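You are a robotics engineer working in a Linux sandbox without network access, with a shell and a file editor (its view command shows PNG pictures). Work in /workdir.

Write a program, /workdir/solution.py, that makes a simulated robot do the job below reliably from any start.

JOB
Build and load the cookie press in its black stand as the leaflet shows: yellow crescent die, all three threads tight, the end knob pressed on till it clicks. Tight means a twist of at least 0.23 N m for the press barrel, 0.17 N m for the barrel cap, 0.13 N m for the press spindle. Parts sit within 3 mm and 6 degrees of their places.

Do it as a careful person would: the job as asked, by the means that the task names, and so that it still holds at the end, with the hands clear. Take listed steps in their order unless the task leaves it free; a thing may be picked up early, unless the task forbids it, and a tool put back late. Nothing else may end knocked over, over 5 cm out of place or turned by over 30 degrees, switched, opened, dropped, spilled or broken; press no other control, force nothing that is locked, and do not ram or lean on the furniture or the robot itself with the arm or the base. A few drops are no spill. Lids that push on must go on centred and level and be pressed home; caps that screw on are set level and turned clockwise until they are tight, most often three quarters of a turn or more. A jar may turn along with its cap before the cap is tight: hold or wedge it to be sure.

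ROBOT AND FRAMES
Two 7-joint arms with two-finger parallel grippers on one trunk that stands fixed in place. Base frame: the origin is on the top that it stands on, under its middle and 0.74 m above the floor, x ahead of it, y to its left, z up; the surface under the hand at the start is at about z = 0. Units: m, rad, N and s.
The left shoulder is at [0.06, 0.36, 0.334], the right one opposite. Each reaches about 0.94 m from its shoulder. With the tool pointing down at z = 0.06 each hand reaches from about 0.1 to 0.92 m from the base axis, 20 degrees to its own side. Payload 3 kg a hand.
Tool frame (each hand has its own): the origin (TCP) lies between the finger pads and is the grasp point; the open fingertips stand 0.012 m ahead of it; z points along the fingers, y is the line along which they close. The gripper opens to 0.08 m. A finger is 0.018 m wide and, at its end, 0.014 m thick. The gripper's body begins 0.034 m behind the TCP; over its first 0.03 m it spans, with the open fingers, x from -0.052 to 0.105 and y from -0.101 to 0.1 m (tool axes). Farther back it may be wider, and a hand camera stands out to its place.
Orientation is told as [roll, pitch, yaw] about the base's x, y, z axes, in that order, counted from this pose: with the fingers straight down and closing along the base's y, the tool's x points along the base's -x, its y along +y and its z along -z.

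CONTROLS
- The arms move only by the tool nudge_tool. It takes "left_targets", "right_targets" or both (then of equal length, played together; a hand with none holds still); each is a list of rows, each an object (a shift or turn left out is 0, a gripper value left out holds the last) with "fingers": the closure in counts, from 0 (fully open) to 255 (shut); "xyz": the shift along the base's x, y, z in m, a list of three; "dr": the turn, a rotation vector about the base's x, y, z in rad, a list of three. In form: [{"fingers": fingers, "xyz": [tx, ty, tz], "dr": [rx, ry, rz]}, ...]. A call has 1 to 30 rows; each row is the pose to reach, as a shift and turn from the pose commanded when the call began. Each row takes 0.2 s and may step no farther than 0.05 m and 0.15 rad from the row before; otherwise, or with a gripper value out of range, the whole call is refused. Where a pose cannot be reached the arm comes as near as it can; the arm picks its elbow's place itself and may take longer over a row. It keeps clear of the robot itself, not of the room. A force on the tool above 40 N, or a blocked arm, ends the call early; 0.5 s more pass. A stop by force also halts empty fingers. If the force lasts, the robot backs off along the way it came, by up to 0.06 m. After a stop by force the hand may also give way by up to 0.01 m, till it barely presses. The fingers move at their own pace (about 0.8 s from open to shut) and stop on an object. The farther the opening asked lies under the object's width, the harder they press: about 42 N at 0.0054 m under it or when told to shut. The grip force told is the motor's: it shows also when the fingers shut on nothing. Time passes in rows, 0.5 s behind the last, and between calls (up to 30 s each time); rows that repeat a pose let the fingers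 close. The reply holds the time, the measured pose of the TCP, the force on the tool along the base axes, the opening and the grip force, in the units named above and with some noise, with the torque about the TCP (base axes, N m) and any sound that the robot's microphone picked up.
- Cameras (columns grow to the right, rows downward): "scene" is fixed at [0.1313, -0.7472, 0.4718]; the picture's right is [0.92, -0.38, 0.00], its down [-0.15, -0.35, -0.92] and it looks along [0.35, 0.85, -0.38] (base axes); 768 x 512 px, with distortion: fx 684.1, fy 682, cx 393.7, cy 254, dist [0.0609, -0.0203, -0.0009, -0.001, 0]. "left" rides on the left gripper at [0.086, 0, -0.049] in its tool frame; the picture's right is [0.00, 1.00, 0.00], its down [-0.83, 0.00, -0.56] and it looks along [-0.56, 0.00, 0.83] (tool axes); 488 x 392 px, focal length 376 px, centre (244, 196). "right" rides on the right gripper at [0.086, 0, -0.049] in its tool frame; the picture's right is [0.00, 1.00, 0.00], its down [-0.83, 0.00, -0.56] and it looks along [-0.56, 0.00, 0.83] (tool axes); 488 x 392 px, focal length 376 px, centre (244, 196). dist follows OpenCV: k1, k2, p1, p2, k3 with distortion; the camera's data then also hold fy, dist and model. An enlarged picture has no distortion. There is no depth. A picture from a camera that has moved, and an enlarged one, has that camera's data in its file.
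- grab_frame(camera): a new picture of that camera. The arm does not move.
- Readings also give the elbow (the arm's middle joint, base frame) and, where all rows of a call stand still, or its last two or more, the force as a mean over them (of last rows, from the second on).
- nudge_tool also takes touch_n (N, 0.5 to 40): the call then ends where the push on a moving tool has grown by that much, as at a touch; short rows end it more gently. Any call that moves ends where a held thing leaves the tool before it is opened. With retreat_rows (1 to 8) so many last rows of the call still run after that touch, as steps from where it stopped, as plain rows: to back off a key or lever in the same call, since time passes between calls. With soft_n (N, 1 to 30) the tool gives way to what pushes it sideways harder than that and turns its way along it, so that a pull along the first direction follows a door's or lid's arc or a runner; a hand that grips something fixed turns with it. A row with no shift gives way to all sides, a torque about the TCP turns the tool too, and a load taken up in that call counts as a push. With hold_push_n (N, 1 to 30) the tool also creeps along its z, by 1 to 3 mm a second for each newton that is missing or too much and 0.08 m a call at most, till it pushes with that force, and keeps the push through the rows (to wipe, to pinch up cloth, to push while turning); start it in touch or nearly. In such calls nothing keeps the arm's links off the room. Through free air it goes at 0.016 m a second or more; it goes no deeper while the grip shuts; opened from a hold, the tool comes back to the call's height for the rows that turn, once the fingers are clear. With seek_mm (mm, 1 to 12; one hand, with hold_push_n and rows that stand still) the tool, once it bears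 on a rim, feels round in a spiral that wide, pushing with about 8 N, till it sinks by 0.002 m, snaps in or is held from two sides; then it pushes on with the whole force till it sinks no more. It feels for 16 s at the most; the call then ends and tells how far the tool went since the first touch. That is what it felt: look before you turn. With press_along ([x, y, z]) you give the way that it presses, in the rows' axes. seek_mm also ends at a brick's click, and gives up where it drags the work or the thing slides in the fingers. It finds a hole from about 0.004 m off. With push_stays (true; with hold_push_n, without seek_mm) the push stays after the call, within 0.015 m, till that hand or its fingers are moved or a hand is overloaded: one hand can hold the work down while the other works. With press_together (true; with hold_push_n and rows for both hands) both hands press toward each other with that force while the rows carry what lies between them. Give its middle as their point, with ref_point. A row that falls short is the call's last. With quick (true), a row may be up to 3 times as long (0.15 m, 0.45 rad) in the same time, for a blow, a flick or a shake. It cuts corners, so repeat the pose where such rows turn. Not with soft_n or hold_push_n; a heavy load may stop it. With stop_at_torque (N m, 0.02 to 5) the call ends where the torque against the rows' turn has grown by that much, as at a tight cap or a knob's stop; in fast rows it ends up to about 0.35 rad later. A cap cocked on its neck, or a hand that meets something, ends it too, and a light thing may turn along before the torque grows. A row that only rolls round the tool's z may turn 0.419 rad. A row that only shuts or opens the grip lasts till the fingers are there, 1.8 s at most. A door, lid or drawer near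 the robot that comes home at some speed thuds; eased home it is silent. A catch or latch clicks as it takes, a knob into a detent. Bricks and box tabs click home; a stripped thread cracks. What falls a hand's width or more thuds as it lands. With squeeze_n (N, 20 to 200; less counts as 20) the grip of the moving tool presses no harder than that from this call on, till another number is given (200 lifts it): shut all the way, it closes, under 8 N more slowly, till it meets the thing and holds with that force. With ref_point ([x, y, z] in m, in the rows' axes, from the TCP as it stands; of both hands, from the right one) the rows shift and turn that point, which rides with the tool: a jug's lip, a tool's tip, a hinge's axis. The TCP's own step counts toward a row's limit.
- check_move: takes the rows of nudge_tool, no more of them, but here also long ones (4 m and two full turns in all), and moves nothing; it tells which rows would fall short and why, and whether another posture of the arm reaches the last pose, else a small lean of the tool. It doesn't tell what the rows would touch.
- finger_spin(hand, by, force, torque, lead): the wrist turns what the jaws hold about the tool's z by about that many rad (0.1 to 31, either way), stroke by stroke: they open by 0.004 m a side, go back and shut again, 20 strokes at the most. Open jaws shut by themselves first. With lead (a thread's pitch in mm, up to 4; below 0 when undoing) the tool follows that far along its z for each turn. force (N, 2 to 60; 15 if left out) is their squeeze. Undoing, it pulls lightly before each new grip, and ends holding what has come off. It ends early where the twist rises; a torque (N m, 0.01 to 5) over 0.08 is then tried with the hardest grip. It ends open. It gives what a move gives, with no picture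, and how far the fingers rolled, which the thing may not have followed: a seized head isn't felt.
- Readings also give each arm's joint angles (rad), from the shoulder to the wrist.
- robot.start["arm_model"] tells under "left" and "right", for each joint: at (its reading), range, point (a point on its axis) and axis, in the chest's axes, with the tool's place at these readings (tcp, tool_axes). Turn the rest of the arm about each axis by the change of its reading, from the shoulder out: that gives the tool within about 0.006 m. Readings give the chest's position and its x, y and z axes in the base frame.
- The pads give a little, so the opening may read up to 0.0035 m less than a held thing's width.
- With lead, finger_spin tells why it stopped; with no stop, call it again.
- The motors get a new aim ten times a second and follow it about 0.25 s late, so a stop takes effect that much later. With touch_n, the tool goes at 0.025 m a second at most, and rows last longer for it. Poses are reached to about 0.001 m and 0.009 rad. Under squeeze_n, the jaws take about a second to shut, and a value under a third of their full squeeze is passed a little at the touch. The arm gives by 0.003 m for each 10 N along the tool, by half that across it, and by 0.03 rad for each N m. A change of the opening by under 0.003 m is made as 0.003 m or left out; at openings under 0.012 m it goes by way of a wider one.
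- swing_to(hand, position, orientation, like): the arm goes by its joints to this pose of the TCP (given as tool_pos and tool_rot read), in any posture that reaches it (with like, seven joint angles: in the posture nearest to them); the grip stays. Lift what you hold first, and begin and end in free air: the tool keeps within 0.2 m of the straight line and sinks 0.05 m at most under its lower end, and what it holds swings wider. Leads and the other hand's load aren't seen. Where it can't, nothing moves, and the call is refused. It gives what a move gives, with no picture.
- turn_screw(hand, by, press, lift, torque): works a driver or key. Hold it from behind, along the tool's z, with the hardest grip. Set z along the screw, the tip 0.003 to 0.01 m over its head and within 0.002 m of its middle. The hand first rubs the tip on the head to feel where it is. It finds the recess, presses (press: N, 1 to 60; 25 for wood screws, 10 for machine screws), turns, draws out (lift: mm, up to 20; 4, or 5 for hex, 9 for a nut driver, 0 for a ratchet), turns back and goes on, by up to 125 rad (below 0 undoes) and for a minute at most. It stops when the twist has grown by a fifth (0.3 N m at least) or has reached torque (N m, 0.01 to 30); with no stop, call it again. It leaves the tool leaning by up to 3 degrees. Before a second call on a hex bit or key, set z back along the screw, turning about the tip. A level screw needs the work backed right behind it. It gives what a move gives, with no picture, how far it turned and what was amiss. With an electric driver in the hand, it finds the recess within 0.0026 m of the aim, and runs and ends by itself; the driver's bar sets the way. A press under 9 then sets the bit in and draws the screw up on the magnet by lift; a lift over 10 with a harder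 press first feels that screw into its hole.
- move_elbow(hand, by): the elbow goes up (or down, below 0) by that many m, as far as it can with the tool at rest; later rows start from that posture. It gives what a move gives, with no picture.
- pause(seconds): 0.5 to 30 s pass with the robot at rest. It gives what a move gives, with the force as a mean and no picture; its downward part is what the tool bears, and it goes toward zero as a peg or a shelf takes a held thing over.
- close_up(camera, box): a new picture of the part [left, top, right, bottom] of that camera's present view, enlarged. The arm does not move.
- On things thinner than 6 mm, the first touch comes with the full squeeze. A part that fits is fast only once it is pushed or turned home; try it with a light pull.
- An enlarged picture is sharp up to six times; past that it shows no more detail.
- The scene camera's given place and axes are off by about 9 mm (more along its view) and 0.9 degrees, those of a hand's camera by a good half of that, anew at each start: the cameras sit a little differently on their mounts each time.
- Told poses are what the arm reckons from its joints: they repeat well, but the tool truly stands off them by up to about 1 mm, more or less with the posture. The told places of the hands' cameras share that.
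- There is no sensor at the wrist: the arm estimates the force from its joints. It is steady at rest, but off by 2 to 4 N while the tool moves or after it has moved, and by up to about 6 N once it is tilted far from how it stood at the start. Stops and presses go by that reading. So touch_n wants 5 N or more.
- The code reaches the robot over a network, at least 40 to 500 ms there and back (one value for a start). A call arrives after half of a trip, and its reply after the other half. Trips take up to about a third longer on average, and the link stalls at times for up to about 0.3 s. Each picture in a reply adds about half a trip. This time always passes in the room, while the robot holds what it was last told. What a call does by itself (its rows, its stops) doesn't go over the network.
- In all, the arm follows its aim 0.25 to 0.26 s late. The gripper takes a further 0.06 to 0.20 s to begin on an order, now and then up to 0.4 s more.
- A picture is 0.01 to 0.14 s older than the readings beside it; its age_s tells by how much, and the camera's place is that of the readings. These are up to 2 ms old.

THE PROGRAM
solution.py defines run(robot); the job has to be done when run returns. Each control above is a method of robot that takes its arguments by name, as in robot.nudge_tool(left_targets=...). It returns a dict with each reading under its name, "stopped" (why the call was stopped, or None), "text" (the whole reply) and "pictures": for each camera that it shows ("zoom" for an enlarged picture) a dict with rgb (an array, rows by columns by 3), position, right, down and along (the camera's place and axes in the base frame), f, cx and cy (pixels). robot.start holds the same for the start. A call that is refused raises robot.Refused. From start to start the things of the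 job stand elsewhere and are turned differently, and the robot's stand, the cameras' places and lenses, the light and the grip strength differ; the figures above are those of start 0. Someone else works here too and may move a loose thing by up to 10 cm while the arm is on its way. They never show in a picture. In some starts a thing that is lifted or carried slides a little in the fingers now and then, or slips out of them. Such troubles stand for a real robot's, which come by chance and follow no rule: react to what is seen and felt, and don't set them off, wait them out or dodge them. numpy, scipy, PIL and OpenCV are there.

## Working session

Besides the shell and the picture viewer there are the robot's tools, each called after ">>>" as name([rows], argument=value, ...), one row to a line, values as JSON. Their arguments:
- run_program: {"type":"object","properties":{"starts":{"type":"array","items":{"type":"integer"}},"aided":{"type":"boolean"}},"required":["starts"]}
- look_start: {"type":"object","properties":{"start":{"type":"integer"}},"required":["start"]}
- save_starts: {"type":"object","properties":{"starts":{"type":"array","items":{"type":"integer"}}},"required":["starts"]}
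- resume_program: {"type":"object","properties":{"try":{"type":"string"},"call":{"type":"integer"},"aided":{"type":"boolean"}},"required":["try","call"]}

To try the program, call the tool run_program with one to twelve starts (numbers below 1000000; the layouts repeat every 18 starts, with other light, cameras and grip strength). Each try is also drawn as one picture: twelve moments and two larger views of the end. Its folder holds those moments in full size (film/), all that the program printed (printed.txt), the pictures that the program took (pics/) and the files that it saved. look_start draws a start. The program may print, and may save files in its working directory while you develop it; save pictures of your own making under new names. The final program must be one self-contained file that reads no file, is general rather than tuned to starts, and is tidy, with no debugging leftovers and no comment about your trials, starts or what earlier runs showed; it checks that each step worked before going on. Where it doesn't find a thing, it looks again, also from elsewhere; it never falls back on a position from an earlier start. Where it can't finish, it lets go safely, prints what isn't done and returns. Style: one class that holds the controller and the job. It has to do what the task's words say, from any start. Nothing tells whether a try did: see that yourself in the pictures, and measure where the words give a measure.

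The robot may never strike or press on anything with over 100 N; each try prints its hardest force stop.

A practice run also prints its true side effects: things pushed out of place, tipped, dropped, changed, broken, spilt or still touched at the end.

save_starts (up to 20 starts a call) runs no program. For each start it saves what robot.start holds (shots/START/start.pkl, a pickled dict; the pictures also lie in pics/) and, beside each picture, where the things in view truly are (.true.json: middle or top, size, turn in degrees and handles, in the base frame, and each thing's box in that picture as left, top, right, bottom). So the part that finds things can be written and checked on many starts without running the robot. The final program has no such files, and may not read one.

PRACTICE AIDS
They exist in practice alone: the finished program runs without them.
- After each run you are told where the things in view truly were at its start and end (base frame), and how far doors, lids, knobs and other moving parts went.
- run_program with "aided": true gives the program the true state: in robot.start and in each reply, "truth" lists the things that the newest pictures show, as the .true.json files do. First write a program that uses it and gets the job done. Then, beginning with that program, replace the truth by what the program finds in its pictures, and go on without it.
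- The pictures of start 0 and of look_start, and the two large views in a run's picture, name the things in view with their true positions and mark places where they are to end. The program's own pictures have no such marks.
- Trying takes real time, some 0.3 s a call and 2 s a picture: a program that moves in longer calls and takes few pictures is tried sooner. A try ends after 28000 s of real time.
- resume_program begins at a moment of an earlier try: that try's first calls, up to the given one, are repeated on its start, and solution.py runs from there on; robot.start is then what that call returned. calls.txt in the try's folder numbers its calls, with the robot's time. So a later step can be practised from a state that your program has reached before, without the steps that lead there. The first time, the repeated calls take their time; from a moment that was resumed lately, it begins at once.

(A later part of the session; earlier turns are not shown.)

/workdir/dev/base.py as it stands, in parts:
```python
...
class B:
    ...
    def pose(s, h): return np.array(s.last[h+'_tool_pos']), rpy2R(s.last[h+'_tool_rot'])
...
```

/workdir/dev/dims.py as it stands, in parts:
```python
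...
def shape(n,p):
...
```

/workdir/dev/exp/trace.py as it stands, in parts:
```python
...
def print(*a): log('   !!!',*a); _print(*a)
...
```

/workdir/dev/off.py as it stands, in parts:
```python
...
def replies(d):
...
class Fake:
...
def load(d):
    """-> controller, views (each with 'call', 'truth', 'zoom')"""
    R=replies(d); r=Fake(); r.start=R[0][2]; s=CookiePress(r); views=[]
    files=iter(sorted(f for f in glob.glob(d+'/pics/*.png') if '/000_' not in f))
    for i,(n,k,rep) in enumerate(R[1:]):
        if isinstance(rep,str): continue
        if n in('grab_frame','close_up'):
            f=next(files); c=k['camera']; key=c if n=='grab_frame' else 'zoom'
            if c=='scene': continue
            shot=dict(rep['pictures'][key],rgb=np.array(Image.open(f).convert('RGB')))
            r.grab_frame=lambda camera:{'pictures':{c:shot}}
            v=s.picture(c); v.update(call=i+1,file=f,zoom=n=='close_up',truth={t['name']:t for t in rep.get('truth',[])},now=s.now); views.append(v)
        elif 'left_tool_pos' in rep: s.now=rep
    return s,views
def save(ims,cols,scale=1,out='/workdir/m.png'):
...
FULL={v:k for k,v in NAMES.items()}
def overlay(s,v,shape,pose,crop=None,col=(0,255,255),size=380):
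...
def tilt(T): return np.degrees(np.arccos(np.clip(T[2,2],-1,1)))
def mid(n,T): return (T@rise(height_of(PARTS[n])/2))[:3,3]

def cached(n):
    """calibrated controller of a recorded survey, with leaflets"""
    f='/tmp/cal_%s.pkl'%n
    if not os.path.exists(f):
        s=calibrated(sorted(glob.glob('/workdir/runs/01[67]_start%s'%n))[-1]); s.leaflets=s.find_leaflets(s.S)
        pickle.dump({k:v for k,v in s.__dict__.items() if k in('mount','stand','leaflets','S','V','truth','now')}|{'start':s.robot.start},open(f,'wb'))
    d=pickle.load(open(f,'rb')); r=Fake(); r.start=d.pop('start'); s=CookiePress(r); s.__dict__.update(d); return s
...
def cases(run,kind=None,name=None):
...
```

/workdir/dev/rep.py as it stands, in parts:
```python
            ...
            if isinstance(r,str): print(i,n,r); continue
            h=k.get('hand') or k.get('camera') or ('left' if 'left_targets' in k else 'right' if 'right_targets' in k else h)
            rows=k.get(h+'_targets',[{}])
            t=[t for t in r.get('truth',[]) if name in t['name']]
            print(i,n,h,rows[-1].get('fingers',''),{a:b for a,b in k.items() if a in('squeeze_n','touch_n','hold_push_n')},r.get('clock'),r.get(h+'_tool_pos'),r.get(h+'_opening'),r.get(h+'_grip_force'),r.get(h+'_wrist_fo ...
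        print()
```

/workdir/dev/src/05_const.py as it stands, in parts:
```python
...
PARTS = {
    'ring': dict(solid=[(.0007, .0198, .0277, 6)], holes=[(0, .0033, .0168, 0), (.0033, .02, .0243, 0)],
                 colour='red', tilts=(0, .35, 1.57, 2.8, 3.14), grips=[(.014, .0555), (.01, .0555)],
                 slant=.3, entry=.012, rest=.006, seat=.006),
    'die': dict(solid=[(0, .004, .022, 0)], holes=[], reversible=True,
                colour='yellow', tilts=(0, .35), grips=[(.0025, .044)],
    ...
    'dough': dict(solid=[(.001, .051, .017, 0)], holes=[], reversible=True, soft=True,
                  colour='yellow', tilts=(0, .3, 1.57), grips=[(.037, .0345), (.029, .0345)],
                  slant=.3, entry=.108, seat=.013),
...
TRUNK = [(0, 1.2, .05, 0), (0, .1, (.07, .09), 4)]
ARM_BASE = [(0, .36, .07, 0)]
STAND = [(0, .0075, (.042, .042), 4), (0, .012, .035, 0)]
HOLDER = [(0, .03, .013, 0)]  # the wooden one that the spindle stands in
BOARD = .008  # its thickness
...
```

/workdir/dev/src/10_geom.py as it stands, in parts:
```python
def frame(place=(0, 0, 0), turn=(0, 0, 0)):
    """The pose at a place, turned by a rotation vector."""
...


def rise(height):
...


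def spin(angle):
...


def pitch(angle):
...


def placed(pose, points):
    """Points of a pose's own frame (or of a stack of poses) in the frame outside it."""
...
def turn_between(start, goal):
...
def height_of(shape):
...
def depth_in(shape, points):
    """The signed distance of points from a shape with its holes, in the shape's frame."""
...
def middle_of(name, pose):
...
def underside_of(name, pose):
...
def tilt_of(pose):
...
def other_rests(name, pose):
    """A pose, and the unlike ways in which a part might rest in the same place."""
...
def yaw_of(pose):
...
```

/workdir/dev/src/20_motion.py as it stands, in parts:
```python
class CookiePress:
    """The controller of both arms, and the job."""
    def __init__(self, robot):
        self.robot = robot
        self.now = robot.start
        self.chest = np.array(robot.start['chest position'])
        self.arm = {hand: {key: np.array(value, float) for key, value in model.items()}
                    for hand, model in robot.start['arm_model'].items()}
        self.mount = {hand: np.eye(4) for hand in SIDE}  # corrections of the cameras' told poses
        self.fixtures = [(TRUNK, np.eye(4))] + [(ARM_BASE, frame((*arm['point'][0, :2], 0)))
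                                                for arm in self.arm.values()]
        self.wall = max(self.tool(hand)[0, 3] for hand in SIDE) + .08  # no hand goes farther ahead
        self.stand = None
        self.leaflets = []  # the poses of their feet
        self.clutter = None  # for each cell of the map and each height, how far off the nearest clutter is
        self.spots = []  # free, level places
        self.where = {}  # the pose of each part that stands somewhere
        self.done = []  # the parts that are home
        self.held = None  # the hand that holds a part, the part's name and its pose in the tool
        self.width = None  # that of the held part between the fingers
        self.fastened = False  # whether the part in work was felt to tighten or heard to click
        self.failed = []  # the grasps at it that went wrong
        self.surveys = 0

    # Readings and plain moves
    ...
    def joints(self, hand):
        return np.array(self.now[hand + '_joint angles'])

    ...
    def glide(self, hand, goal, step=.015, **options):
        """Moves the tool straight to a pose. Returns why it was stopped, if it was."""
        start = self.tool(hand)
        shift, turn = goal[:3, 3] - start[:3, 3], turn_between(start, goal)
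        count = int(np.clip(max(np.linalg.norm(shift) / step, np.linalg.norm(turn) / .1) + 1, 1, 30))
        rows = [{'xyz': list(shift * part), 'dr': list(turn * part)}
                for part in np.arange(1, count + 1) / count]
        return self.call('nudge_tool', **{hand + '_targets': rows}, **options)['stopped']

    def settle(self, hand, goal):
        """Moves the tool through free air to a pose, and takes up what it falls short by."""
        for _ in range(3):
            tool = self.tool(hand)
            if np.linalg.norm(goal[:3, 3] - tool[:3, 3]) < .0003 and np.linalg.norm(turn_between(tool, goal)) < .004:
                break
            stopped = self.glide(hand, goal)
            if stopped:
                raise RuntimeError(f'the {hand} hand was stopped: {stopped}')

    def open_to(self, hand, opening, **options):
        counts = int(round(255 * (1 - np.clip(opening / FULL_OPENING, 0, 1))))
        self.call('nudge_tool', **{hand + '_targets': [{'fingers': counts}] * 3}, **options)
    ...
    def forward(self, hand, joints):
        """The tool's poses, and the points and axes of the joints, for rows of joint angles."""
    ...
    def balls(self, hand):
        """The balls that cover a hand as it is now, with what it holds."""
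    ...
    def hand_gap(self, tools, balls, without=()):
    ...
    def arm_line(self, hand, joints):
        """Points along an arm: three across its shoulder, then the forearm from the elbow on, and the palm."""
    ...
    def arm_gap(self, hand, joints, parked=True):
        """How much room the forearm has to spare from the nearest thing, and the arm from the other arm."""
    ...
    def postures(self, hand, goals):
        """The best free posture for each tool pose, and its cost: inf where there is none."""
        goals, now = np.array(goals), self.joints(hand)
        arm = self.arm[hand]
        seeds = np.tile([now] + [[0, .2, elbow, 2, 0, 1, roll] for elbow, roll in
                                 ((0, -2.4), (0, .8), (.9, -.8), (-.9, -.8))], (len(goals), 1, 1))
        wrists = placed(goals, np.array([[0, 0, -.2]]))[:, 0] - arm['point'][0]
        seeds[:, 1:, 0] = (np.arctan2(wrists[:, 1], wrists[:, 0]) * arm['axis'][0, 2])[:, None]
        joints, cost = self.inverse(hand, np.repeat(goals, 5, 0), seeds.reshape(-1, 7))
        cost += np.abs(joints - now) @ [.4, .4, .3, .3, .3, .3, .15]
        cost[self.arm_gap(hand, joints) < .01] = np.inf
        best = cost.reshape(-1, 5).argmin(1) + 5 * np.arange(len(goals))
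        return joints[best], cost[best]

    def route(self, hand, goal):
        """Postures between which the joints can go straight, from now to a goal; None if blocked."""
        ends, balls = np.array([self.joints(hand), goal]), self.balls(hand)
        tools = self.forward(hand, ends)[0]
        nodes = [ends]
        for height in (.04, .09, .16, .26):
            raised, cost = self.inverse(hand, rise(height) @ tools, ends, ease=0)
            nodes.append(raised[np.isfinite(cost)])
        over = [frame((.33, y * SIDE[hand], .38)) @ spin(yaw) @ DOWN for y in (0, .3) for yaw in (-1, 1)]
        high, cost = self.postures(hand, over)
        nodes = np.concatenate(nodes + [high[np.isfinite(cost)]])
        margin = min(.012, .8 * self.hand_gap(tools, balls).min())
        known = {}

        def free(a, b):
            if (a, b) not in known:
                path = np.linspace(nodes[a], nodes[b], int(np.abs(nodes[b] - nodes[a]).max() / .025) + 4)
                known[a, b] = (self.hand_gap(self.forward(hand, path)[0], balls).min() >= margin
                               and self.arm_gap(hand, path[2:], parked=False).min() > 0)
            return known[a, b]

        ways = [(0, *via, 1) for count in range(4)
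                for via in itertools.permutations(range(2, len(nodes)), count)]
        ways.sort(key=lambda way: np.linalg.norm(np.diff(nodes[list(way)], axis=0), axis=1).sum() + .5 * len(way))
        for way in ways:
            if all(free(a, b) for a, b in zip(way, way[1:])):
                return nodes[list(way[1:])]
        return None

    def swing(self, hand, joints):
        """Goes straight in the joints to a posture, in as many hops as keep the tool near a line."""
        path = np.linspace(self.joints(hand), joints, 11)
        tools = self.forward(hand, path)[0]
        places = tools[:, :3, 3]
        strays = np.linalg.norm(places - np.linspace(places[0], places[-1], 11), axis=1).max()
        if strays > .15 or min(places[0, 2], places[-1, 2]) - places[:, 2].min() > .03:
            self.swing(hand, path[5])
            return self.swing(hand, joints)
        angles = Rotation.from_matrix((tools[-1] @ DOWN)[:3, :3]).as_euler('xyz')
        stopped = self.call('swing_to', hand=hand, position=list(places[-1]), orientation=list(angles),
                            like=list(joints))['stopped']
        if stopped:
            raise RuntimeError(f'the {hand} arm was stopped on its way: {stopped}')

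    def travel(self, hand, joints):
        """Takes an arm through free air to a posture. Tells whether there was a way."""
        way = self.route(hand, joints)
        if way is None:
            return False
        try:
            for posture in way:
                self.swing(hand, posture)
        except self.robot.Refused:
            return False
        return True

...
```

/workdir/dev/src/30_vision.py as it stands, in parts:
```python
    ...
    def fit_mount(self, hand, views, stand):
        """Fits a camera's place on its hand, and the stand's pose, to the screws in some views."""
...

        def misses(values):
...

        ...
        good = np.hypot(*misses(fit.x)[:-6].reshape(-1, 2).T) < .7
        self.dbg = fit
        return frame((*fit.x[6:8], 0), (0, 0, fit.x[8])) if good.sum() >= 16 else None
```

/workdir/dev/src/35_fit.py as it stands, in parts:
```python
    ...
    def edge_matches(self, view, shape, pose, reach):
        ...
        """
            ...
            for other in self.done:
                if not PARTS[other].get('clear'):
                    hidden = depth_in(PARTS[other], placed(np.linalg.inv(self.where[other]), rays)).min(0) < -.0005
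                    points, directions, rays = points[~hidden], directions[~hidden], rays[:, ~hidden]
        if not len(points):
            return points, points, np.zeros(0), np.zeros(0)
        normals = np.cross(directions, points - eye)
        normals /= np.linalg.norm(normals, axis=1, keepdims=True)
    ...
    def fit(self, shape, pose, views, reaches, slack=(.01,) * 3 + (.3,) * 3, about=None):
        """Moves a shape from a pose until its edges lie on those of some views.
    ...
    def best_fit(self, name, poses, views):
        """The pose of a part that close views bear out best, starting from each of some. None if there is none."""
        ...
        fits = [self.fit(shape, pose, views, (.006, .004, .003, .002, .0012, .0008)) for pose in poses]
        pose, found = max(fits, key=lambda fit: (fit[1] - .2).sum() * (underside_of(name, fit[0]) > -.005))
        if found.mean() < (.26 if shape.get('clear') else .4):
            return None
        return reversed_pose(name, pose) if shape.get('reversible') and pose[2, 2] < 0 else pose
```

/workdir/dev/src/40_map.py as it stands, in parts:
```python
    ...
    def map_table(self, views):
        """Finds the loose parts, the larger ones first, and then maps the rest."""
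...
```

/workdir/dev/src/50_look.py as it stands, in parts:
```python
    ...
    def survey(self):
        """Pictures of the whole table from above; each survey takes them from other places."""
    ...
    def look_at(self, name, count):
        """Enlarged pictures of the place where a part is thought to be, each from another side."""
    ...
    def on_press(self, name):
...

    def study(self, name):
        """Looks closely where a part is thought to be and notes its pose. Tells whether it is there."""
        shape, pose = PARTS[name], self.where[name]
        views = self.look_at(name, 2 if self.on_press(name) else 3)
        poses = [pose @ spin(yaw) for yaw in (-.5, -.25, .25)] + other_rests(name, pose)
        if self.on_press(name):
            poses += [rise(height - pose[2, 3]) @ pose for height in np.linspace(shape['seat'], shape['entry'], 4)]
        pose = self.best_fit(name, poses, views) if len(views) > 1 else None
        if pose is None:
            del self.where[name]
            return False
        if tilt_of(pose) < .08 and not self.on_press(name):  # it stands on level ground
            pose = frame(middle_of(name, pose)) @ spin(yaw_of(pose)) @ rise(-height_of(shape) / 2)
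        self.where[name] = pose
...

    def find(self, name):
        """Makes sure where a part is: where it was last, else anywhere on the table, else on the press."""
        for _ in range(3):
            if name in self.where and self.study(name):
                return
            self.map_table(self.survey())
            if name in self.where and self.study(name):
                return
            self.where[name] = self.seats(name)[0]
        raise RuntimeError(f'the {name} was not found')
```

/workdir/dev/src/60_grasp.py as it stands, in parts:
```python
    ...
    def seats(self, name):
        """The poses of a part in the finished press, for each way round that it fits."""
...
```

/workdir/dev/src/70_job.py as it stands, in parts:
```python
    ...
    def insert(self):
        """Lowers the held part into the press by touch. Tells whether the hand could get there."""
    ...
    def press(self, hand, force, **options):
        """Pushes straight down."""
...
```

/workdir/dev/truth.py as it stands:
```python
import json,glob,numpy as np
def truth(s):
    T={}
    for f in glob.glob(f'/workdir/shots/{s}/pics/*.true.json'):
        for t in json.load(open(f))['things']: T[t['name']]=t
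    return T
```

```bash
cd /workdir; cat > /tmp/v.py <<'E'
import sys; sys.path.insert(0,'/workdir/dev')
from off import *
ims=[]
for run,name,call in (('018_start7','die',143),('018_start7','dough',281),('018_start2','dough',310),('018_start0','barrel',215)):
    for c in cases(run,'study',name):
        if c['call']!=call: continue
        s=c['s']; pose=s.where[name]; shape=PARTS[name]
        poses = [pose @ spin(yaw) for yaw in (-.5, -.25, .25)] + other_rests(name, pose)
        if s.on_press(name): poses += [rise(height - pose[2, 3]) @ pose for height in np.linspace(shape['seat'], shape['entry'], 4)]
        print(run,name,c['truth']['centre'])
        for p in poses:
            q,f=s.fit(shape,p,c['views'],(.006, .004, .003, .002, .0012, .0008)); print('  ',mid(name,p),'>',mid(name,q),'t%.0f n%d share %.2f sum %.0f'%(tilt(q),len(f),f.mean(),(f-.2).sum()))
        for v in c['views'][:2]: ims.append(overlay(s,v,shape,pose,size=320))
save(ims,4)
E
python3 /tmp/v.py
```

```text
018_start7 die [0.33, -0.019, 0.011]
   [ 0.3298 -0.0199  0.011 ] > [ 0.3303 -0.0196  0.0107] t3 n117 share 0.76 sum 66
   [ 0.3298 -0.0199  0.011 ] > [ 0.3303 -0.0196  0.0107] t3 n116 share 0.75 sum 64
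   [ 0.3298 -0.0199  0.011 ] > [ 0.3302 -0.0195  0.0107] t3 n115 share 0.76 sum 64
   [ 0.3298 -0.0199  0.011 ] > [ 0.3303 -0.0196  0.0107] t3 n116 share 0.76 sum 64
   [ 0.3298 -0.0199  0.011 ] > [ 0.3302 -0.0196  0.0107] t177 n116 share 0.76 sum 65
   [ 0.3298 -0.0199  0.011 ] > [ 0.3303 -0.0196  0.0107] t3 n116 share 0.76 sum 64
   [ 0.3298 -0.0199  0.0167] > [ 0.3283 -0.0195  0.0112] t7 n150 share 0.58 sum 57
   [ 0.3298 -0.0199  0.0223] > [ 0.3291 -0.0185  0.0213] t4 n204 share 0.53 sum 66
   [ 0.3298 -0.0199  0.028 ] > [ 0.3326 -0.0197  0.0287] t12 n222 share 0.49 sum 65
018_start7 dough [0.333, -0.02, 0.039]
   [ 0.3298 -0.0199  0.0385] > [ 0.3313 -0.0194  0.0393] t3 n265 share 0.47 sum 71
   [ 0.3298 -0.0199  0.0385] > [ 0.3313 -0.0194  0.0393] t3 n266 share 0.47 sum 71
   [ 0.3298 -0.0199  0.0385] > [ 0.3312 -0.0195  0.0393] t3 n265 share 0.47 sum 72
   [ 0.3298 -0.0199  0.0385] > [ 0.3314 -0.0195  0.0392] t3 n266 share 0.47 sum 72
   [ 0.3298 -0.0199  0.0385] > [ 0.3316 -0.0195  0.0402] t177 n266 share 0.47 sum 73
   [ 0.3298 -0.0199  0.031 ] > [ 0.3304 -0.0214  0.03  ] t86 n230 share 0.39 sum 43
   [ 0.3298 -0.0199  0.031 ] > [ 0.3292 -0.0194  0.0304] t95 n210 share 0.35 sum 31
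   [ 0.3298 -0.0199  0.031 ] > [ 0.3311 -0.0198  0.0334] t88 n248 share 0.34 sum 35
   [ 0.3298 -0.0199  0.031 ] > [ 0.3306 -0.0182  0.0322] t85 n243 share 0.32 sum 29
   [ 0.3298 -0.0199  0.031 ] > [ 0.3305 -0.0208  0.0304] t89 n207 share 0.35 sum 30
   [ 0.3298 -0.0199  0.031 ] > [ 0.3302 -0.0198  0.0293] t87 n211 share 0.35 sum 31
   [ 0.3298 -0.0199  0.031 ] > [ 0.3319 -0.0193  0.033 ] t91 n244 share 0.33 sum 33
   [ 0.3298 -0.0199  0.031 ] > [ 0.3304 -0.0181  0.0301] t93 n232 share 0.33 sum 29
   [ 0.3298 -0.0199  0.0385] > [ 0.3314 -0.0195  0.0392] t3 n266 share 0.47 sum 72
   [ 0.3298 -0.0199  0.0702] > [ 0.3314 -0.0198  0.0755] t3 n219 share 0.33 sum 29
   [ 0.3298 -0.0199  0.1018] > [ 0.3282 -0.0233  0.0961] t8 n153 share 0.31 sum 16
   [ 0.3298 -0.0199  0.1335] > [ 0.3324 -0.0196  0.132 ] t10 n63 share 0.41 sum 13
018_start2 dough [0.331, 0.083, 0.039]
   [0.3296 0.0805 0.0385] > [0.3302 0.0823 0.0378] t2 n266 share 0.46 sum 69
   [0.3296 0.0805 0.0385] > [0.3302 0.0825 0.0378] t2 n266 share 0.46 sum 69
   [0.3296 0.0805 0.0385] > [0.3302 0.0825 0.0378] t2 n266 share 0.46 sum 69
   [0.3296 0.0805 0.0385] > [0.3302 0.0826 0.0378] t2 n265 share 0.47 sum 70
   [0.3296 0.0805 0.0385] > [0.3312 0.0824 0.0388] t178 n265 share 0.48 sum 74
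   [0.3296 0.0805 0.031 ] > [0.3301 0.0796 0.0317] t85 n237 share 0.33 sum 30
   [0.3296 0.0805 0.031 ] > [0.3294 0.0801 0.0321] t93 n221 share 0.28 sum 17
   [0.3296 0.0805 0.031 ] > [0.328  0.0833 0.0322] t96 n238 share 0.30 sum 25
   [0.3296 0.0805 0.031 ] > [0.3286 0.0808 0.0297] t90 n236 share 0.25 sum 12
   [0.3296 0.0805 0.031 ] > [0.3301 0.0789 0.0316] t93 n227 share 0.31 sum 26
   [0.3296 0.0805 0.031 ] > [0.33   0.0802 0.0312] t87 n216 share 0.29 sum 19
   [0.3296 0.0805 0.031 ] > [0.3289 0.0833 0.032 ] t84 n238 share 0.29 sum 22
   [0.3296 0.0805 0.031 ] > [0.3293 0.0816 0.0298] t89 n232 share 0.23 sum 7
   [0.3296 0.0805 0.0385] > [0.3302 0.0826 0.0378] t2 n265 share 0.47 sum 70
   [0.3296 0.0805 0.0702] > [0.3294 0.083  0.0748] t2 n212 share 0.28 sum 16
   [0.3296 0.0805 0.1018] > [0.3269 0.0768 0.0997] t3 n129 share 0.26 sum 7
   [0.3296 0.0805 0.1335] > [0.3327 0.0783 0.1327] t2 n53 share 0.27 sum 4
018_start0 barrel [0.324, -0.108, 0.056]
   [ 0.324  -0.1122  0.0614] > [ 0.3243 -0.1107  0.0621] t8 n1962 share 0.23 sum 54
   [ 0.324  -0.1122  0.0614] > [ 0.3243 -0.1108  0.062 ] t8 n1962 share 0.23 sum 63
   [ 0.324  -0.1122  0.0614] > [ 0.3243 -0.1107  0.0621] t8 n1962 share 0.23 sum 62
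   [ 0.324  -0.1122  0.0614] > [ 0.3243 -0.1107  0.0622] t8 n1962 share 0.23 sum 57
   [ 0.324  -0.1122  0.0614] > [ 0.3241 -0.1104  0.0638] t171 n1962 share 0.22 sum 32
   [ 0.324  -0.1122  0.0368] > [ 0.3243 -0.113   0.0356] t95 n1962 share 0.12 sum -163
   [ 0.324  -0.1122  0.0368] > [ 0.3249 -0.1116  0.0348] t95 n1962 share 0.12 sum -151
   [ 0.324  -0.1122  0.0368] > [ 0.324  -0.1107  0.0372] t94 n1962 share 0.11 sum -179
   [ 0.324  -0.1122  0.0368] > [ 0.3237 -0.1106  0.0358] t97 n1962 share 0.13 sum -140
   [ 0.324  -0.1122  0.0368] > [ 0.3239 -0.111   0.0381] t92 n1962 share 0.13 sum -142
   [ 0.324  -0.1122  0.0368] > [ 0.3239 -0.1114  0.0373] t94 n1962 share 0.11 sum -179
   [ 0.324  -0.1122  0.0368] > [ 0.3256 -0.1121  0.0355] t94 n1962 share 0.11 sum -178
   [ 0.324  -0.1122  0.0368] > [ 0.3244 -0.1111  0.0377] t92 n1962 share 0.10 sum -190
   [ 0.324  -0.1122  0.0368] > [ 0.3235 -0.1107  0.0366] t93 n1962 share 0.13 sum -145
   [ 0.324  -0.1122  0.0368] > [ 0.323  -0.1126  0.0369] t96 n1962 share 0.13 sum -142
```

View /workdir/m.png

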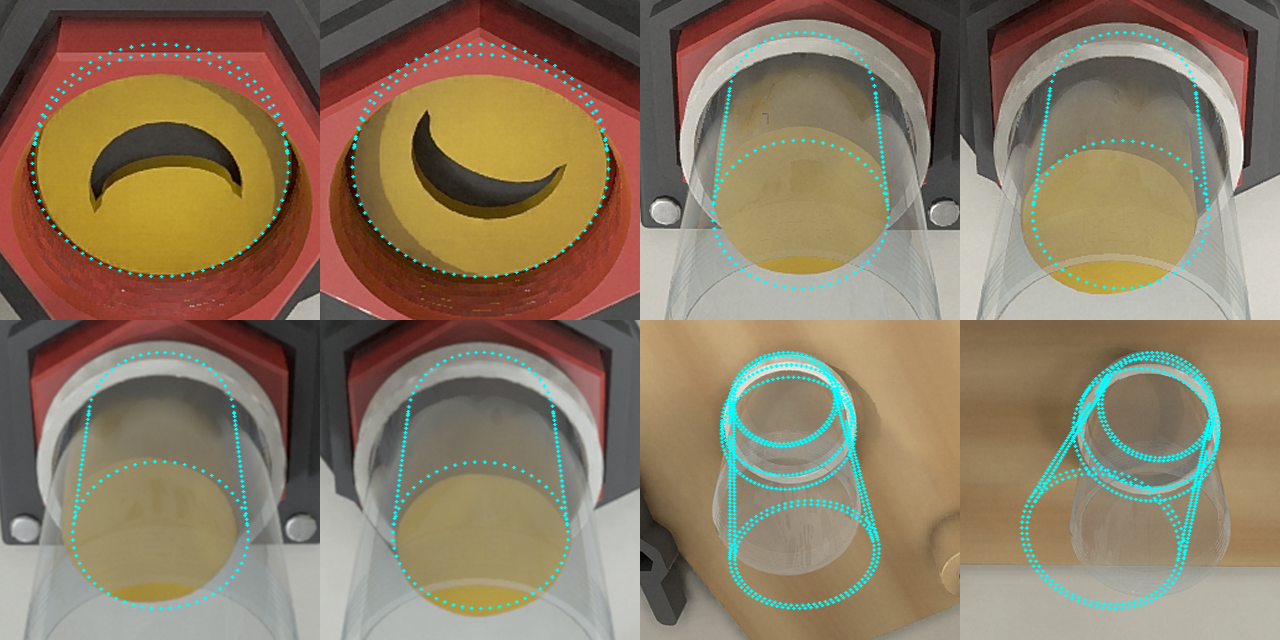

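```bash
cd /workdir; cat > dev/refus.py <<'E'
import sys; sys.path.insert(0,'/workdir/dev')
from off import *
def show(s,h,q,tag):
    o,=set(SIDE)-{h}; q=np.array(q)[None]
    ours=s.arm_line(h,q)[0,3:]; theirs=s.arm_line(o,s.joints(o)[None])[0]
    T,P,A=s.forward(h,q)
    d=np.linalg.norm(ours[:,None]-theirs,axis=-1)
    print(tag,h,'q',q[0].round(2),'tcp',T[0,:3,3].round(3),'sh',d[:,:3].min(1).round(3),'arm %.3f'%d[:,3:].min(),'trunk %.3f'%np.hypot(*ours[:,:2].T).min(),'wrist',P[0,5].round(3),'elbow',P[0,3].round(2))
for run in sys.argv[1:]:
    R=replies('/workdir/runs/'+run); r=Fake(); r.start=R[0][2]; s=CookiePress(r); seen=set()
    for i,(n,k,rep) in enumerate(R):
        if isinstance(rep,str):
            key=tuple(np.round(k.get('like',[0]),1))
            if n=='swing_to' and key not in seen: seen.add(key); show(s,k['hand'],s.joints(k['hand']),'%s %d from'%(run,i)); show(s,k['hand'],k['like'],'      refused')
        elif 'left_tool_pos' in rep:
            before=s.now; s.now=rep
            if n=='nudge_tool' and not rep['stopped']:
                h='left' if 'left_targets' in k else 'right'; x=np.array(k[h+'_targets'][-1].get('xyz',[0,0,0]))
                miss=np.linalg.norm(np.array(before[h+'_tool_pos'])+x-rep[h+'_tool_pos'])
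                if miss>.004 and 'hold_push_n' not in k: show(s,h,s.joints(h),'%s %d short %.3f'%(run,i,miss)); print('    ',[l for l in rep['text'].split('\n') if not l.startswith(('left','right','clock','chest'))][:2])
E
python3 dev/refus.py 018_start0 018_start2 018_start7 018_start3 | cut -c1-270 | head -40
```

```text
018_start0 96 from right q [ 0.99  0.61  0.34  1.8  -0.27  0.78 -2.74] tcp [0.236 0.268 0.125] sh [0.495 0.407 0.323 0.251 0.202 0.228] arm 0.453 trunk 0.195 wrist [0.227 0.182 0.333] elbow [ 0.17 -0.14  0.55]
      refused right q [ 1.    0.68  0.32  1.79 -0.3   0.72 -2.72] tcp [0.236 0.269 0.085] sh [0.477 0.39  0.311 0.246 0.208 0.254] arm 0.483 trunk 0.197 wrist [0.229 0.181 0.292] elbow [ 0.18 -0.13  0.53]
018_start2 102 from right q [ 1.13  0.91  0.11  1.11  0.04  1.28 -2.48] tcp [0.31  0.333 0.155] sh [0.416 0.343 0.286 0.256 0.261 0.285] arm 0.426 trunk 0.200 wrist [0.313 0.273 0.372] elbow [ 0.18 -0.09  0.46]
      refused right q [ 1.22  0.64  0.08  1.88 -0.18  0.46 -2.81] tcp [0.238 0.283 0.084] sh [0.464 0.378 0.301 0.239 0.208 0.253] arm 0.489 trunk 0.165 wrist [0.211 0.165 0.274] elbow [ 0.14 -0.12  0.54]
018_start2 104 from right q [ 1.13  0.91  0.11  1.11  0.04  1.28 -2.48] tcp [0.31  0.333 0.155] sh [0.416 0.343 0.286 0.256 0.261 0.285] arm 0.426 trunk 0.200 wrist [0.313 0.273 0.372] elbow [ 0.18 -0.09  0.46]
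      refused right q [ 1.21  0.64  0.09  1.88 -0.19  0.46  0.34] tcp [0.238 0.283 0.084] sh [0.464 0.379 0.301 0.24  0.208 0.253] arm 0.489 trunk 0.167 wrist [0.211 0.165 0.274] elbow [ 0.14 -0.12  0.54]
018_start2 106 from right q [ 1.13  0.91  0.11  1.11  0.04  1.28 -2.48] tcp [0.31  0.333 0.155] sh [0.416 0.343 0.286 0.256 0.261 0.285] arm 0.426 trunk 0.200 wrist [0.313 0.273 0.372] elbow [ 0.18 -0.09  0.46]
      refused right q [ 1.24  0.64  0.06  1.88 -0.05  0.44 -0.05] tcp [0.241 0.282 0.084] sh [0.463 0.378 0.301 0.241 0.21  0.257] arm 0.490 trunk 0.164 wrist [0.212 0.163 0.273] elbow [ 0.14 -0.12  0.54]
018_start2 108 from right q [ 1.13  0.91  0.11  1.11  0.04  1.28 -2.48] tcp [0.31  0.333 0.155] sh [0.416 0.343 0.286 0.256 0.261 0.285] arm 0.426 trunk 0.200 wrist [0.313 0.273 0.372] elbow [ 0.18 -0.09  0.46]
      refused right q [ 1.    0.67  0.29  1.87 -0.35  0.47 -2.99] tcp [0.241 0.282 0.084] sh [0.48  0.396 0.319 0.258 0.225 0.257] arm 0.503 trunk 0.199 wrist [0.229 0.161 0.273] elbow [ 0.18 -0.13  0.53]
018_start2 124 short 0.017 right q [ 1.2   0.66  0.09  2.   -0.1   0.13 -0.02] tcp [0.239 0.277 0.065] sh [0.461 0.382 0.313 0.263 0.246 0.273] arm 0.527 trunk 0.171 wrist [0.207 0.127 0.23 ] elbow [ 0.15 -0.12  0.53]
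     []
018_start2 125 short 0.018 right q [ 1.2   0.66  0.09  2.   -0.1   0.13 -0.02] tcp [0.239 0.277 0.065] sh [0.461 0.382 0.313 0.263 0.246 0.272] arm 0.527 trunk 0.171 wrist [0.207 0.127 0.23 ] elbow [ 0.15 -0.12  0.53]
     []
018_start2 126 short 0.018 right q [ 1.2   0.66  0.09  2.   -0.1   0.13 -0.02] tcp [0.239 0.277 0.065] sh [0.461 0.382 0.313 0.263 0.246 0.272] arm 0.527 trunk 0.171 wrist [0.207 0.127 0.23 ] elbow [ 0.15 -0.12  0.53]
     []
018_start2 128 short 0.018 right q [ 1.2   0.66  0.09  2.   -0.1   0.13 -0.02] tcp [0.239 0.277 0.065] sh [0.461 0.382 0.313 0.263 0.246 0.272] arm 0.527 trunk 0.171 wrist [0.207 0.127 0.23 ] elbow [ 0.15 -0.12  0.53]
     []
018_start2 129 short 0.018 right q [ 1.2   0.66  0.09  2.   -0.1   0.13 -0.02] tcp [0.239 0.277 0.065] sh [0.461 0.382 0.313 0.263 0.246 0.272] arm 0.527 trunk 0.171 wrist [0.207 0.127 0.23 ] elbow [ 0.15 -0.12  0.53]
     []
018_start2 130 short 0.018 right q [ 1.2   0.66  0.09  2.   -0.1   0.13 -0.02] tcp [0.239 0.277 0.065] sh [0.461 0.382 0.313 0.263 0.246 0.272] arm 0.527 trunk 0.171 wrist [0.207 0.127 0.23 ] elbow [ 0.15 -0.12  0.53]
     []
018_start2 131 short 0.043 right q [ 1.2   0.66  0.09  2.   -0.1   0.13 -0.02] tcp [0.239 0.277 0.065] sh [0.461 0.382 0.313 0.263 0.246 0.272] arm 0.527 trunk 0.171 wrist [0.207 0.127 0.23 ] elbow [ 0.15 -0.12  0.53]
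     []
018_start2 144 from right q [ 1.11  0.91  0.14  1.11  0.02  1.28 -2.47] tcp [0.31  0.333 0.153] sh [0.418 0.345 0.288 0.257 0.262 0.286] arm 0.429 trunk 0.203 wrist [0.315 0.272 0.37 ] elbow [ 0.18 -0.09  0.46]
      refused right q [ 0.93  0.77  0.42  1.67 -0.42  0.79 -2.99] tcp [0.243 0.294 0.085] sh [0.467 0.381 0.303 0.241 0.207 0.259] arm 0.476 trunk 0.212 wrist [0.241 0.206 0.292] elbow [ 0.2  -0.12  0.51]
018_start2 148 from right q [ 1.11  0.91  0.14  1.11  0.02  1.28 -2.47] tcp [0.31  0.333 0.153] sh [0.418 0.345 0.288 0.257 0.262 0.286] arm 0.429 trunk 0.203 wrist [0.315 0.272 0.37 ] elbow [ 0.18 -0.09  0.46]
      refused right q [ 0.98  0.67  0.31  1.87 -0.36  0.47 -3.01] tcp [0.241 0.282 0.084] sh [0.482 0.398 0.321 0.26  0.226 0.258] arm 0.504 trunk 0.203 wrist [0.231 0.16  0.273] elbow [ 0.18 -0.13  0.53]
018_start2 536 short 0.009 left q [ 0.84 -0.44 -0.    2.74 -0.11  0.78  0.92] tcp [0.324 0.08  0.26 ] sh [0.766 0.687 0.615 0.55  0.497 0.453] arm 0.652 trunk 0.287 wrist [0.249 0.15  0.461] elbow [0.02 0.4  0.66]
     []
018_start7 550 short 0.008 left q [ 1.06 -0.16 -0.11  2.44 -0.02  0.85  1.23] tcp [ 0.329 -0.02   0.262] sh [0.706 0.626 0.551 0.485 0.431 0.384] arm 0.578 trunk 0.261 wrist [0.279 0.054 0.469] elbow [0.08 0.34 0.66]
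     []
```

```bash
cd /workdir; cat > /tmp/r.py <<'E'
import sys; sys.path.insert(0,'/workdir/dev')
from off import *
rows=[]
for d in sorted(glob.glob('/workdir/runs/01[678]_*')):
    R=replies(d); r=Fake(); r.start=R[0][2]; s=CookiePress(r)
    for i,(n,k,rep) in enumerate(R):
        if n=='swing_to' and 'like' in k:
            h=k['hand']; o,=set(SIDE)-{h}; q=np.array(k['like'])[None]
            ours=s.arm_line(h,q)[0,3:]; theirs=s.arm_line(o,s.joints(o)[None])[0]; D=np.linalg.norm(ours[:,None]-theirs,axis=-1)
            P=s.forward(h,q)[1][0]
            ok=not isinstance(rep,str)
            rows.append((ok,D[:,:3].min(),np.hypot(*(ours[:,:2]-theirs[1,:2]).T).min(),np.abs(np.array(rep[h+'_joint angles'])-q[0]).max() if ok else 0,*q[0]))
        if not isinstance(rep,str) and 'left_tool_pos' in rep: s.now=rep
A=np.array(rows); print(s.arm['left']['range'].T); ok=A[A[:,0]>0]
print(len(ok),'min',ok[:,4:].min(0),'max',ok[:,4:].max(0))
print(np.unique(ok[:,1:].round(3),axis=0)[:8])
print('deviating'); print(np.unique(ok[ok[:,3]>.12][:,1:].round(2),axis=0)[:20])
print('refused'); B=np.unique(A[A[:,0]==0][:,1:].round(3),axis=0); print(B[B[:,0]>.2])
E
python3 /tmp/r.py
```

```text
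[[-2.8623 -1.7279 -2.8623  0.1047 -2.8623 -0.576  -3.6477]
 [ 2.8623  1.7279  2.8623  3.0369  2.8623  3.1241  2.0769]]
1832 min [-1.2781 -1.282  -1.3438  0.8362 -1.1237  0.144  -3.55  ] max [2.0668 1.1322 1.3828 2.9906 1.685  2.1362 1.9724]
[[ 0.151  0.219  0.012  1.106  0.31   0.185  1.908 -0.069  0.93  -1.174]
 [ 0.171  0.21   0.032  1.198  0.376  0.064  2.092 -0.891  0.391 -1.743]
 [ 0.174  0.2    0.028  1.295  0.42   0.026  2.001 -0.017  0.718  0.332]
 [ 0.174  0.226  0.008  1.207  0.252  0.1    2.133 -0.035  0.754 -1.167]
 [ 0.174  0.23   0.013  1.223  0.369  0.039  1.937 -0.019  0.834 -0.228]
 [ 0.176  0.189  0.035  1.128  0.385  0.23   2.157 -0.251  0.475 -2.732]
 [ 0.182  0.225  0.011  1.157  0.235  0.119  2.274 -0.981  0.377 -1.635]
 [ 0.184  0.215  0.012  1.19   0.41   0.1    2.     0.145  0.782  1.177]]
deviating
[[ 0.24  0.3   0.2   1.3  -0.06  0.02  2.51  0.15  0.72  1.21]
 [ 0.25  0.29  0.13  1.24  0.09  0.04  2.4  -0.11  0.72 -0.72]
 [ 0.25  0.31  0.13  1.32  0.07 -0.06  2.31 -0.54  0.95 -0.98]
 [ 0.28  0.35  0.13  1.5   0.11 -0.34  2.28 -0.53  0.9  -1.07]
 [ 0.29  0.35  0.14  1.48  0.11 -0.32  2.27 -0.53  0.9  -1.08]
 [ 0.29  0.35  0.14  1.52  0.11 -0.37  2.27 -0.53  0.9  -1.08]
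 [ 0.3   0.35  0.12  1.07  0.    0.07  2.46  0.13  0.72  1.04]
 [ 0.3   0.35  0.12  1.08  0.    0.07  2.46  0.13  0.72  1.04]
 [ 0.3   0.35  0.13  1.07  0.    0.07  2.46  0.13  0.72  1.04]
 [ 0.3   0.35  0.14  1.05 -0.04  0.09  2.44  0.13  0.78  1.05]
 [ 0.3   0.36  0.19  0.97  0.03  0.16  2.11 -0.04  1.6  -0.05]
 [ 0.31  0.36  0.16  1.04  0.01  0.12  2.52 -0.07  0.75 -0.28]
 [ 0.31  0.37  0.14  0.99 -0.01  0.12  2.54  0.25  0.55  1.88]
 [ 0.32  0.36  0.13  1.02 -0.07  0.01  2.14  0.27  1.24  0.92]
 [ 0.32  0.36  0.14  1.06  0.09  0.02  2.28  0.07  0.85  0.51]
 [ 0.32  0.37  0.14  1.08 -0.04  0.11  2.6  -0.06  0.73 -0.27]
 [ 0.33  0.37  0.13  1.06  0.07  0.01  2.4  -0.09  0.58 -2.52]
 [ 0.33  0.4   0.13  1.   -0.02  0.09  2.43 -0.61  0.86 -1.08]
 [ 0.35  0.4   0.14  1.   -0.02  0.02  2.33 -0.    0.93 -0.03]
 [ 0.35  0.41  0.12  1.02  0.05 -0.01  2.47  0.25  0.58  1.78]]
refused
[[ 0.201  0.262  0.     1.326  0.686 -0.173  1.522  0.232  1.069  0.56 ]
 [ 0.202  0.248  0.     1.159  0.562  0.067  1.757 -0.047  0.823 -0.752]
 [ 0.203  0.256  0.     1.303  0.636 -0.132  1.553  0.196  1.08   0.588]
 [ 0.203  0.262  0.     1.346  0.645 -0.191  1.623  0.338  0.893  1.479]
 [ 0.203  0.266  0.     1.171  0.846  0.034  1.225 -0.074  1.213 -0.273]
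 [ 0.204  0.254  0.     1.29   0.624 -0.116  1.583  0.244  1.006  1.056]
 [ 0.205  0.258  0.     1.122  0.609  0.095  1.678 -0.069  0.858 -1.254]
 [ 0.206  0.262  0.     1.276  0.66  -0.113  1.571  0.248  0.984  1.04 ]
 [ 0.207  0.195  0.     0.927  0.773  0.425  1.666 -0.416  0.794 -2.993]
 [ 0.208  0.193  0.     1.21   0.638  0.093  1.88  -0.193  0.46   0.339]
 [ 0.208  0.193  0.     1.212  0.645  0.091  1.877 -0.192  0.457  0.338]
 [ 0.208  0.193  0.     1.22   0.644  0.082  1.877 -0.181  0.456 -2.811]
 [ 0.208  0.198  0.     1.003  0.68   0.318  1.794 -0.305  0.715 -2.725]
 [ 0.209  0.193  0.     1.186  0.64   0.117  1.879 -0.222  0.463 -2.784]
 [ 0.209  0.194  0.     1.205  0.645  0.096  1.878 -0.19   0.455 -2.831]
 [ 0.209  0.194  0.     1.206  0.639  0.096  1.881 -0.187  0.458 -2.833]
 [ 0.21   0.2    0.     1.236  0.635  0.059  1.886 -0.046  0.447 -0.047]
 [ 0.21   0.2    0.     1.236  0.641  0.059  1.883 -0.047  0.444 -0.047]
 [ 0.211  0.258  0.     1.173  0.604  0.025  1.581  0.08   1.446  0.168]
 [ 0.224  0.2    0.     1.002  0.663  0.295  1.876 -0.344  0.473 -2.994]
 [ 0.225  0.2    0.     1.004  0.669  0.293  1.872 -0.346  0.471 -2.992]
 [ 0.226  0.2    0.     0.983  0.667  0.314  1.874 -0.359  0.476 -3.01 ]
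 [ 0.226  0.2    0.     0.984  0.673  0.312  1.871 -0.361  0.473 -3.009]
 [ 0.493  0.535  0.     1.985 -0.81  -1.371  2.896 -1.243  1.022 -3.565]
 [ 0.586  0.64   0.     1.472 -0.868 -1.221  2.973 -1.16   1.078 -3.475]]
```

```bash
cd /workdir; cat > dev/ed.py <<'E'
def sub(f,a,b,n=1):
    p='/workdir/dev/src/'+f if '/' not in f else f; s=open(p).read(); assert s.count(a)>=1,(f,a); assert n==0 or s.count(a)==n,(f,a,s.count(a)); open(p,'w').write(s.replace(a,b))
def method(f,name,text):
    """replaces (or with text='' removes) a method"""
    import re
    p='/workdir/dev/src/'+f; s=open(p).read(); m=re.search(r'^    def %s\(.*?(?=^    def |^    # |^def |\Z)'%name,s,re.S|re.M); assert m,name
    tail='' if m.end()==len(s) else '\n\n' if s[m.end():].startswith('def ') else '\n'
    open(p,'w').write(s[:m.start()]+(text.strip('\n')+'\n'+tail if text else '')+s[m.end():])
E
cat > /tmp/e.py <<'E'
import sys; sys.path.insert(0,'/workdir/dev')
from ed import *
sub('30_vision.py',"        self.dbg = fit\n","")
sub('05_const.py',"ARM_BASE = [(0, .36, .07, 0)]","ARM_BASE = [(0, .36, .09, 0)]")
sub('05_const.py',"grips=[(.037, .0345), (.029, .0345)]","grips=[(.037, .0343), (.028, .0343)]")
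sub('20_motion.py',"""        self.mount = {hand""","""        for arm in self.arm.values():
            arm['range'][5, 0] = .25  # folded farther, the hand would come too near the forearm
        self.mount = {hand""")
method('20_motion.py','settle','''
    def settle(self, hand, goal):
        """Moves the tool through free air to a pose, and takes up what it falls short by."""
        for _ in range(3):
            stopped = self.glide(hand, goal)
            tool = self.tool(hand)
            miss = max(np.linalg.norm((goal - tool)[:3, 3]), .08 * np.linalg.norm(turn_between(tool, goal)))
            if stopped or miss < .0008:
                break
        if stopped or miss > .003:
            raise RuntimeError(f'the {hand} hand did not get to its place: {stopped or "it fell short"}')
''')
sub('20_motion.py',"""        cost[self.arm_gap(hand, joints) < .01] = np.inf
""","""        room = self.arm_gap(hand, joints)
        cost += np.where(room < .01, np.inf, 150 * np.maximum(.03 - room, 0))
""")
sub('20_motion.py',"margin = min(.012, .8 * self.hand_gap(tools, balls).min())","margin = np.clip(.8 * self.hand_gap(tools, balls).min(), .002, .012)")
sub('20_motion.py',"""        way = self.route(hand, joints)
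""","""        if self.hand_gap(self.tool(hand), self.balls(hand)) < .003:
            self.glide(hand, rise(.04) @ self.tool(hand), step=.008)
        way = self.route(hand, joints)
""")
sub('20_motion.py',"""        self.surveys = 0
""","""        self.surveys = 0  # how often the table has been looked over
""")
# fitting
sub('35_fit.py',"""                if not PARTS[other].get('clear'):
                    hidden = depth_in(PARTS[other], placed(np.linalg.inv(self.where[other]), rays)).min(0) < -.0005
                    points, directions, rays = points[~hidden], directions[~hidden], rays[:, ~hidden]
""","""                hidden = depth_in(PARTS[other], placed(np.linalg.inv(self.where[other]), rays)).min(0) < -.0005
                if PARTS[other].get('clear'):
                    hidden = points[:, 2] < MURKY
                points, directions, rays = points[~hidden], directions[~hidden], rays[:, ~hidden]
""")
sub('05_const.py',"HOLDER =","MURKY = .058  # lower down in the barrel, nothing shows clearly through its wall\nHOLDER =")
sub('35_fit.py',"""        pose, found = max(fits, key=lambda fit: (fit[1] - .2).sum() * (underside_of(name, fit[0]) > -.005))
        if found.mean() < (.26 if shape.get('clear') else .4):
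            return None
""","""        enough = .26 if shape.get('clear') else .4
        fits = [((found - enough).sum(), pose) for pose, found in fits if underside_of(name, pose) > -.005]
        score, pose = max(fits, key=lambda fit: fit[0], default=(0, None))
        if score <= 0:
            return None
""")
method('50_look.py','study','''
    def study(self, name):
        """Looks closely where a part is thought to be and notes its pose. Tells whether it is there."""
        views = self.look_at(name, 2 if self.on_press(name) else 3)
        pose = self.best_fit(name, self.likely_poses(name), views) if len(views) > 1 else None
        if pose is None:
            del self.where[name]
            return False
        self.where[name] = pose
        if tilt_of(pose) < .08 and not self.on_press(name):  # it stands on level ground
            self.where[name] = frame(middle_of(name, pose)) @ spin(yaw_of(pose)) @ rise(-height_of(PARTS[name]) / 2)
        return True
''')
sub('50_look.py',"""    def study(self""",'''    def likely_poses(self, name):
        """Poses that a part may have in the place where it is thought to be."""
        shape, pose = PARTS[name], self.where[name]
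        poses = [pose @ spin(yaw) for yaw in (-.5, -.25, .25)] + other_rests(name, pose)
        heights = np.linspace(shape['seat'], shape['entry'], 4) if self.on_press(name) else (0, BOARD)
        if tilt_of(pose) < .6:
            poses += [frame((*pose[:2, 3], height)) @ spin(yaw_of(pose)) for height in heights]
        return poses

    def study(self''')
method('50_look.py','find','''
    def find(self, name):
        """Makes sure where a part is: where it was last, else anywhere on the table, else on the press."""
        for _ in range(3):
            if name in self.where and self.study(name):
                return True
            self.map_table(self.survey())
            if name in self.where and self.study(name):
                return True
            self.where[name] = self.seats(name)[0]
        return False
''')
E
python3 /tmp/e.py; cat > /tmp/v.py <<'E'
import sys; sys.path.insert(0,'/workdir/dev')
from off import *
# all close studies of runs: error against truth
for run in sys.argv[1:]:
    for c in cases(run,'study'):
        s=c['s']; n=c['name']; t=c['truth']; poses=s.likely_poses(n)
        fits=[s.fit(PARTS[n],p,c['views'],(.006, .004, .003, .002, .0012, .0008)) for p in poses]
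        it=iter(fits); s.fit=lambda *a:next(it); p=s.best_fit(n,poses,c['views'])
        good=[f for q,f in fits if p is not None and np.linalg.norm(mid(n,q)-mid(n,p))<.002 and abs(q[:3,2]@p[:3,2])>.98]
        bad=[f.mean() for q,f in fits if np.linalg.norm(mid(n,q)-t['centre'])>.004 and len(f)>40]
        e=np.inf if p is None else np.linalg.norm(mid(n,p)-t['centre'])*1e3
        te=99 if p is None else min(abs(tilt(p)-t['tilt']),abs(180-tilt(p)-t['tilt']) if PARTS[n].get('reversible') else 99)
        if e>1.6 or te>3 or n=='dough' or max(bad,default=0)>.42: print(run,c['call'],n,'press' if s.on_press(n) else '','err %.1f tilt %.1f share %.2f n %d worst false %.2f'%(e,te,max([f.mean() for f in good],default=0),len(good[0]) if good else 0,max(bad,default=0)))
E
python3 /tmp/v.py 018_start0 018_start2 > /tmp/a.txt & python3 /tmp/v.py 018_start7; wait; cat /tmp/a.txt
```

```text
018_start7 143 die press err 0.7 tilt 3.2 share 0.76 n 117 worst false 0.53
018_start7 163 die press err 0.7 tilt 1.9 share 0.74 n 133 worst false 0.50
018_start7 212 dough  err 0.9 tilt 0.7 share 0.64 n 402 worst false 0.24
018_start7 246 dough  err 0.7 tilt 0.2 share 0.63 n 399 worst false 0.20
018_start7 281 dough press err 0.7 tilt 1.9 share 0.70 n 126 worst false 0.41
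018_start7 517 knob  err 1.6 tilt 1.8 share 0.63 n 288 worst false 0.47
018_start7 554 knob press err 0.7 tilt 1.2 share 0.67 n 192 worst false 0.48
018_start0 134 die press err 0.9 tilt 1.9 share 0.79 n 128 worst false 0.51
018_start0 140 barrel  err inf tilt 99.0 share 0.00 n 0 worst false 0.09
018_start0 296 dough  err 0.7 tilt 0.2 share 0.58 n 399 worst false 0.17
018_start0 321 dough  err 1.3 tilt 0.5 share 0.45 n 399 worst false 0.18
018_start2 278 dough  err 1.0 tilt 0.1 share 0.61 n 399 worst false 0.13
018_start2 310 dough press err 1.4 tilt 2.3 share 0.70 n 124 worst false 0.31
018_start2 455 spindle press err 1.7 tilt 0.1 share 0.61 n 370 worst false 0.40
018_start2 503 knob  err 1.8 tilt 1.0 share 0.62 n 290 worst false 0.45
018_start2 540 knob press err 1.2 tilt 0.9 share 0.65 n 192 worst false 0.50
```

```bash
cd /workdir; cat > dev/close.py <<'E'
import sys; sys.path.insert(0,'/workdir/dev')
from off import *
for k in map(int,sys.argv[1:]):
    s=cached(k); s.fixtures.append((STAND,s.stand))
    for foot in s.leaflets:
        s.fixtures += [(LEAFLET, foot @ pitch(LEAFLET_LEAN)), (LEAFLET_PROP, foot @ frame((.17, 0, 0)))]; s.wall=max(s.wall,foot[0,3]+.19)
    s.map_table(s.S); s.fixtures.append((HOLDER, frame((*s.where['spindle'][:2, 3], BOARD))))
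    for n in PARTS:
        V=[v for v in s.V if v['name'] in(FULL[n],n)]; t=s.truth[FULL[n]]
        if len(V)<2: continue
        p=s.best_fit(n,s.likely_poses(n),V)
        if p is None: print(k,n,'none',len(V)); continue
        s.where[n]=p
        e=np.linalg.norm(mid(n,p)-t['centre'])*1e3; te=min(abs(tilt(p)-t['tilt']),abs(180-tilt(p)-t['tilt']) if PARTS[n].get('reversible') else 999)
        if e>2 or te>4: print(k,n,len(V),'err %.1f tilt %.0f true %s'%(e,tilt(p),t['tilt']))
    pickle.dump({a:getattr(s,a) for a in('where','clutter','spots','fixtures','wall')},open('/tmp/map_%d.pkl'%k,'wb'))
E
ls /tmp/cal_* | wc -l; python3 dev/close.py 0 1 3 5 7 > /tmp/a.txt 2>&1 & python3 dev/close.py 10 11 15 16; wait; cat /tmp/a.txt
```

```text
4
10 dough 2 err 3.2 tilt 4 true 0
10 knob 2 err 2.7 tilt 87 true 88
11 knob 3 err 3.9 tilt 174 true 180
7 handle 3 err 0.3 tilt 4 true 0
```

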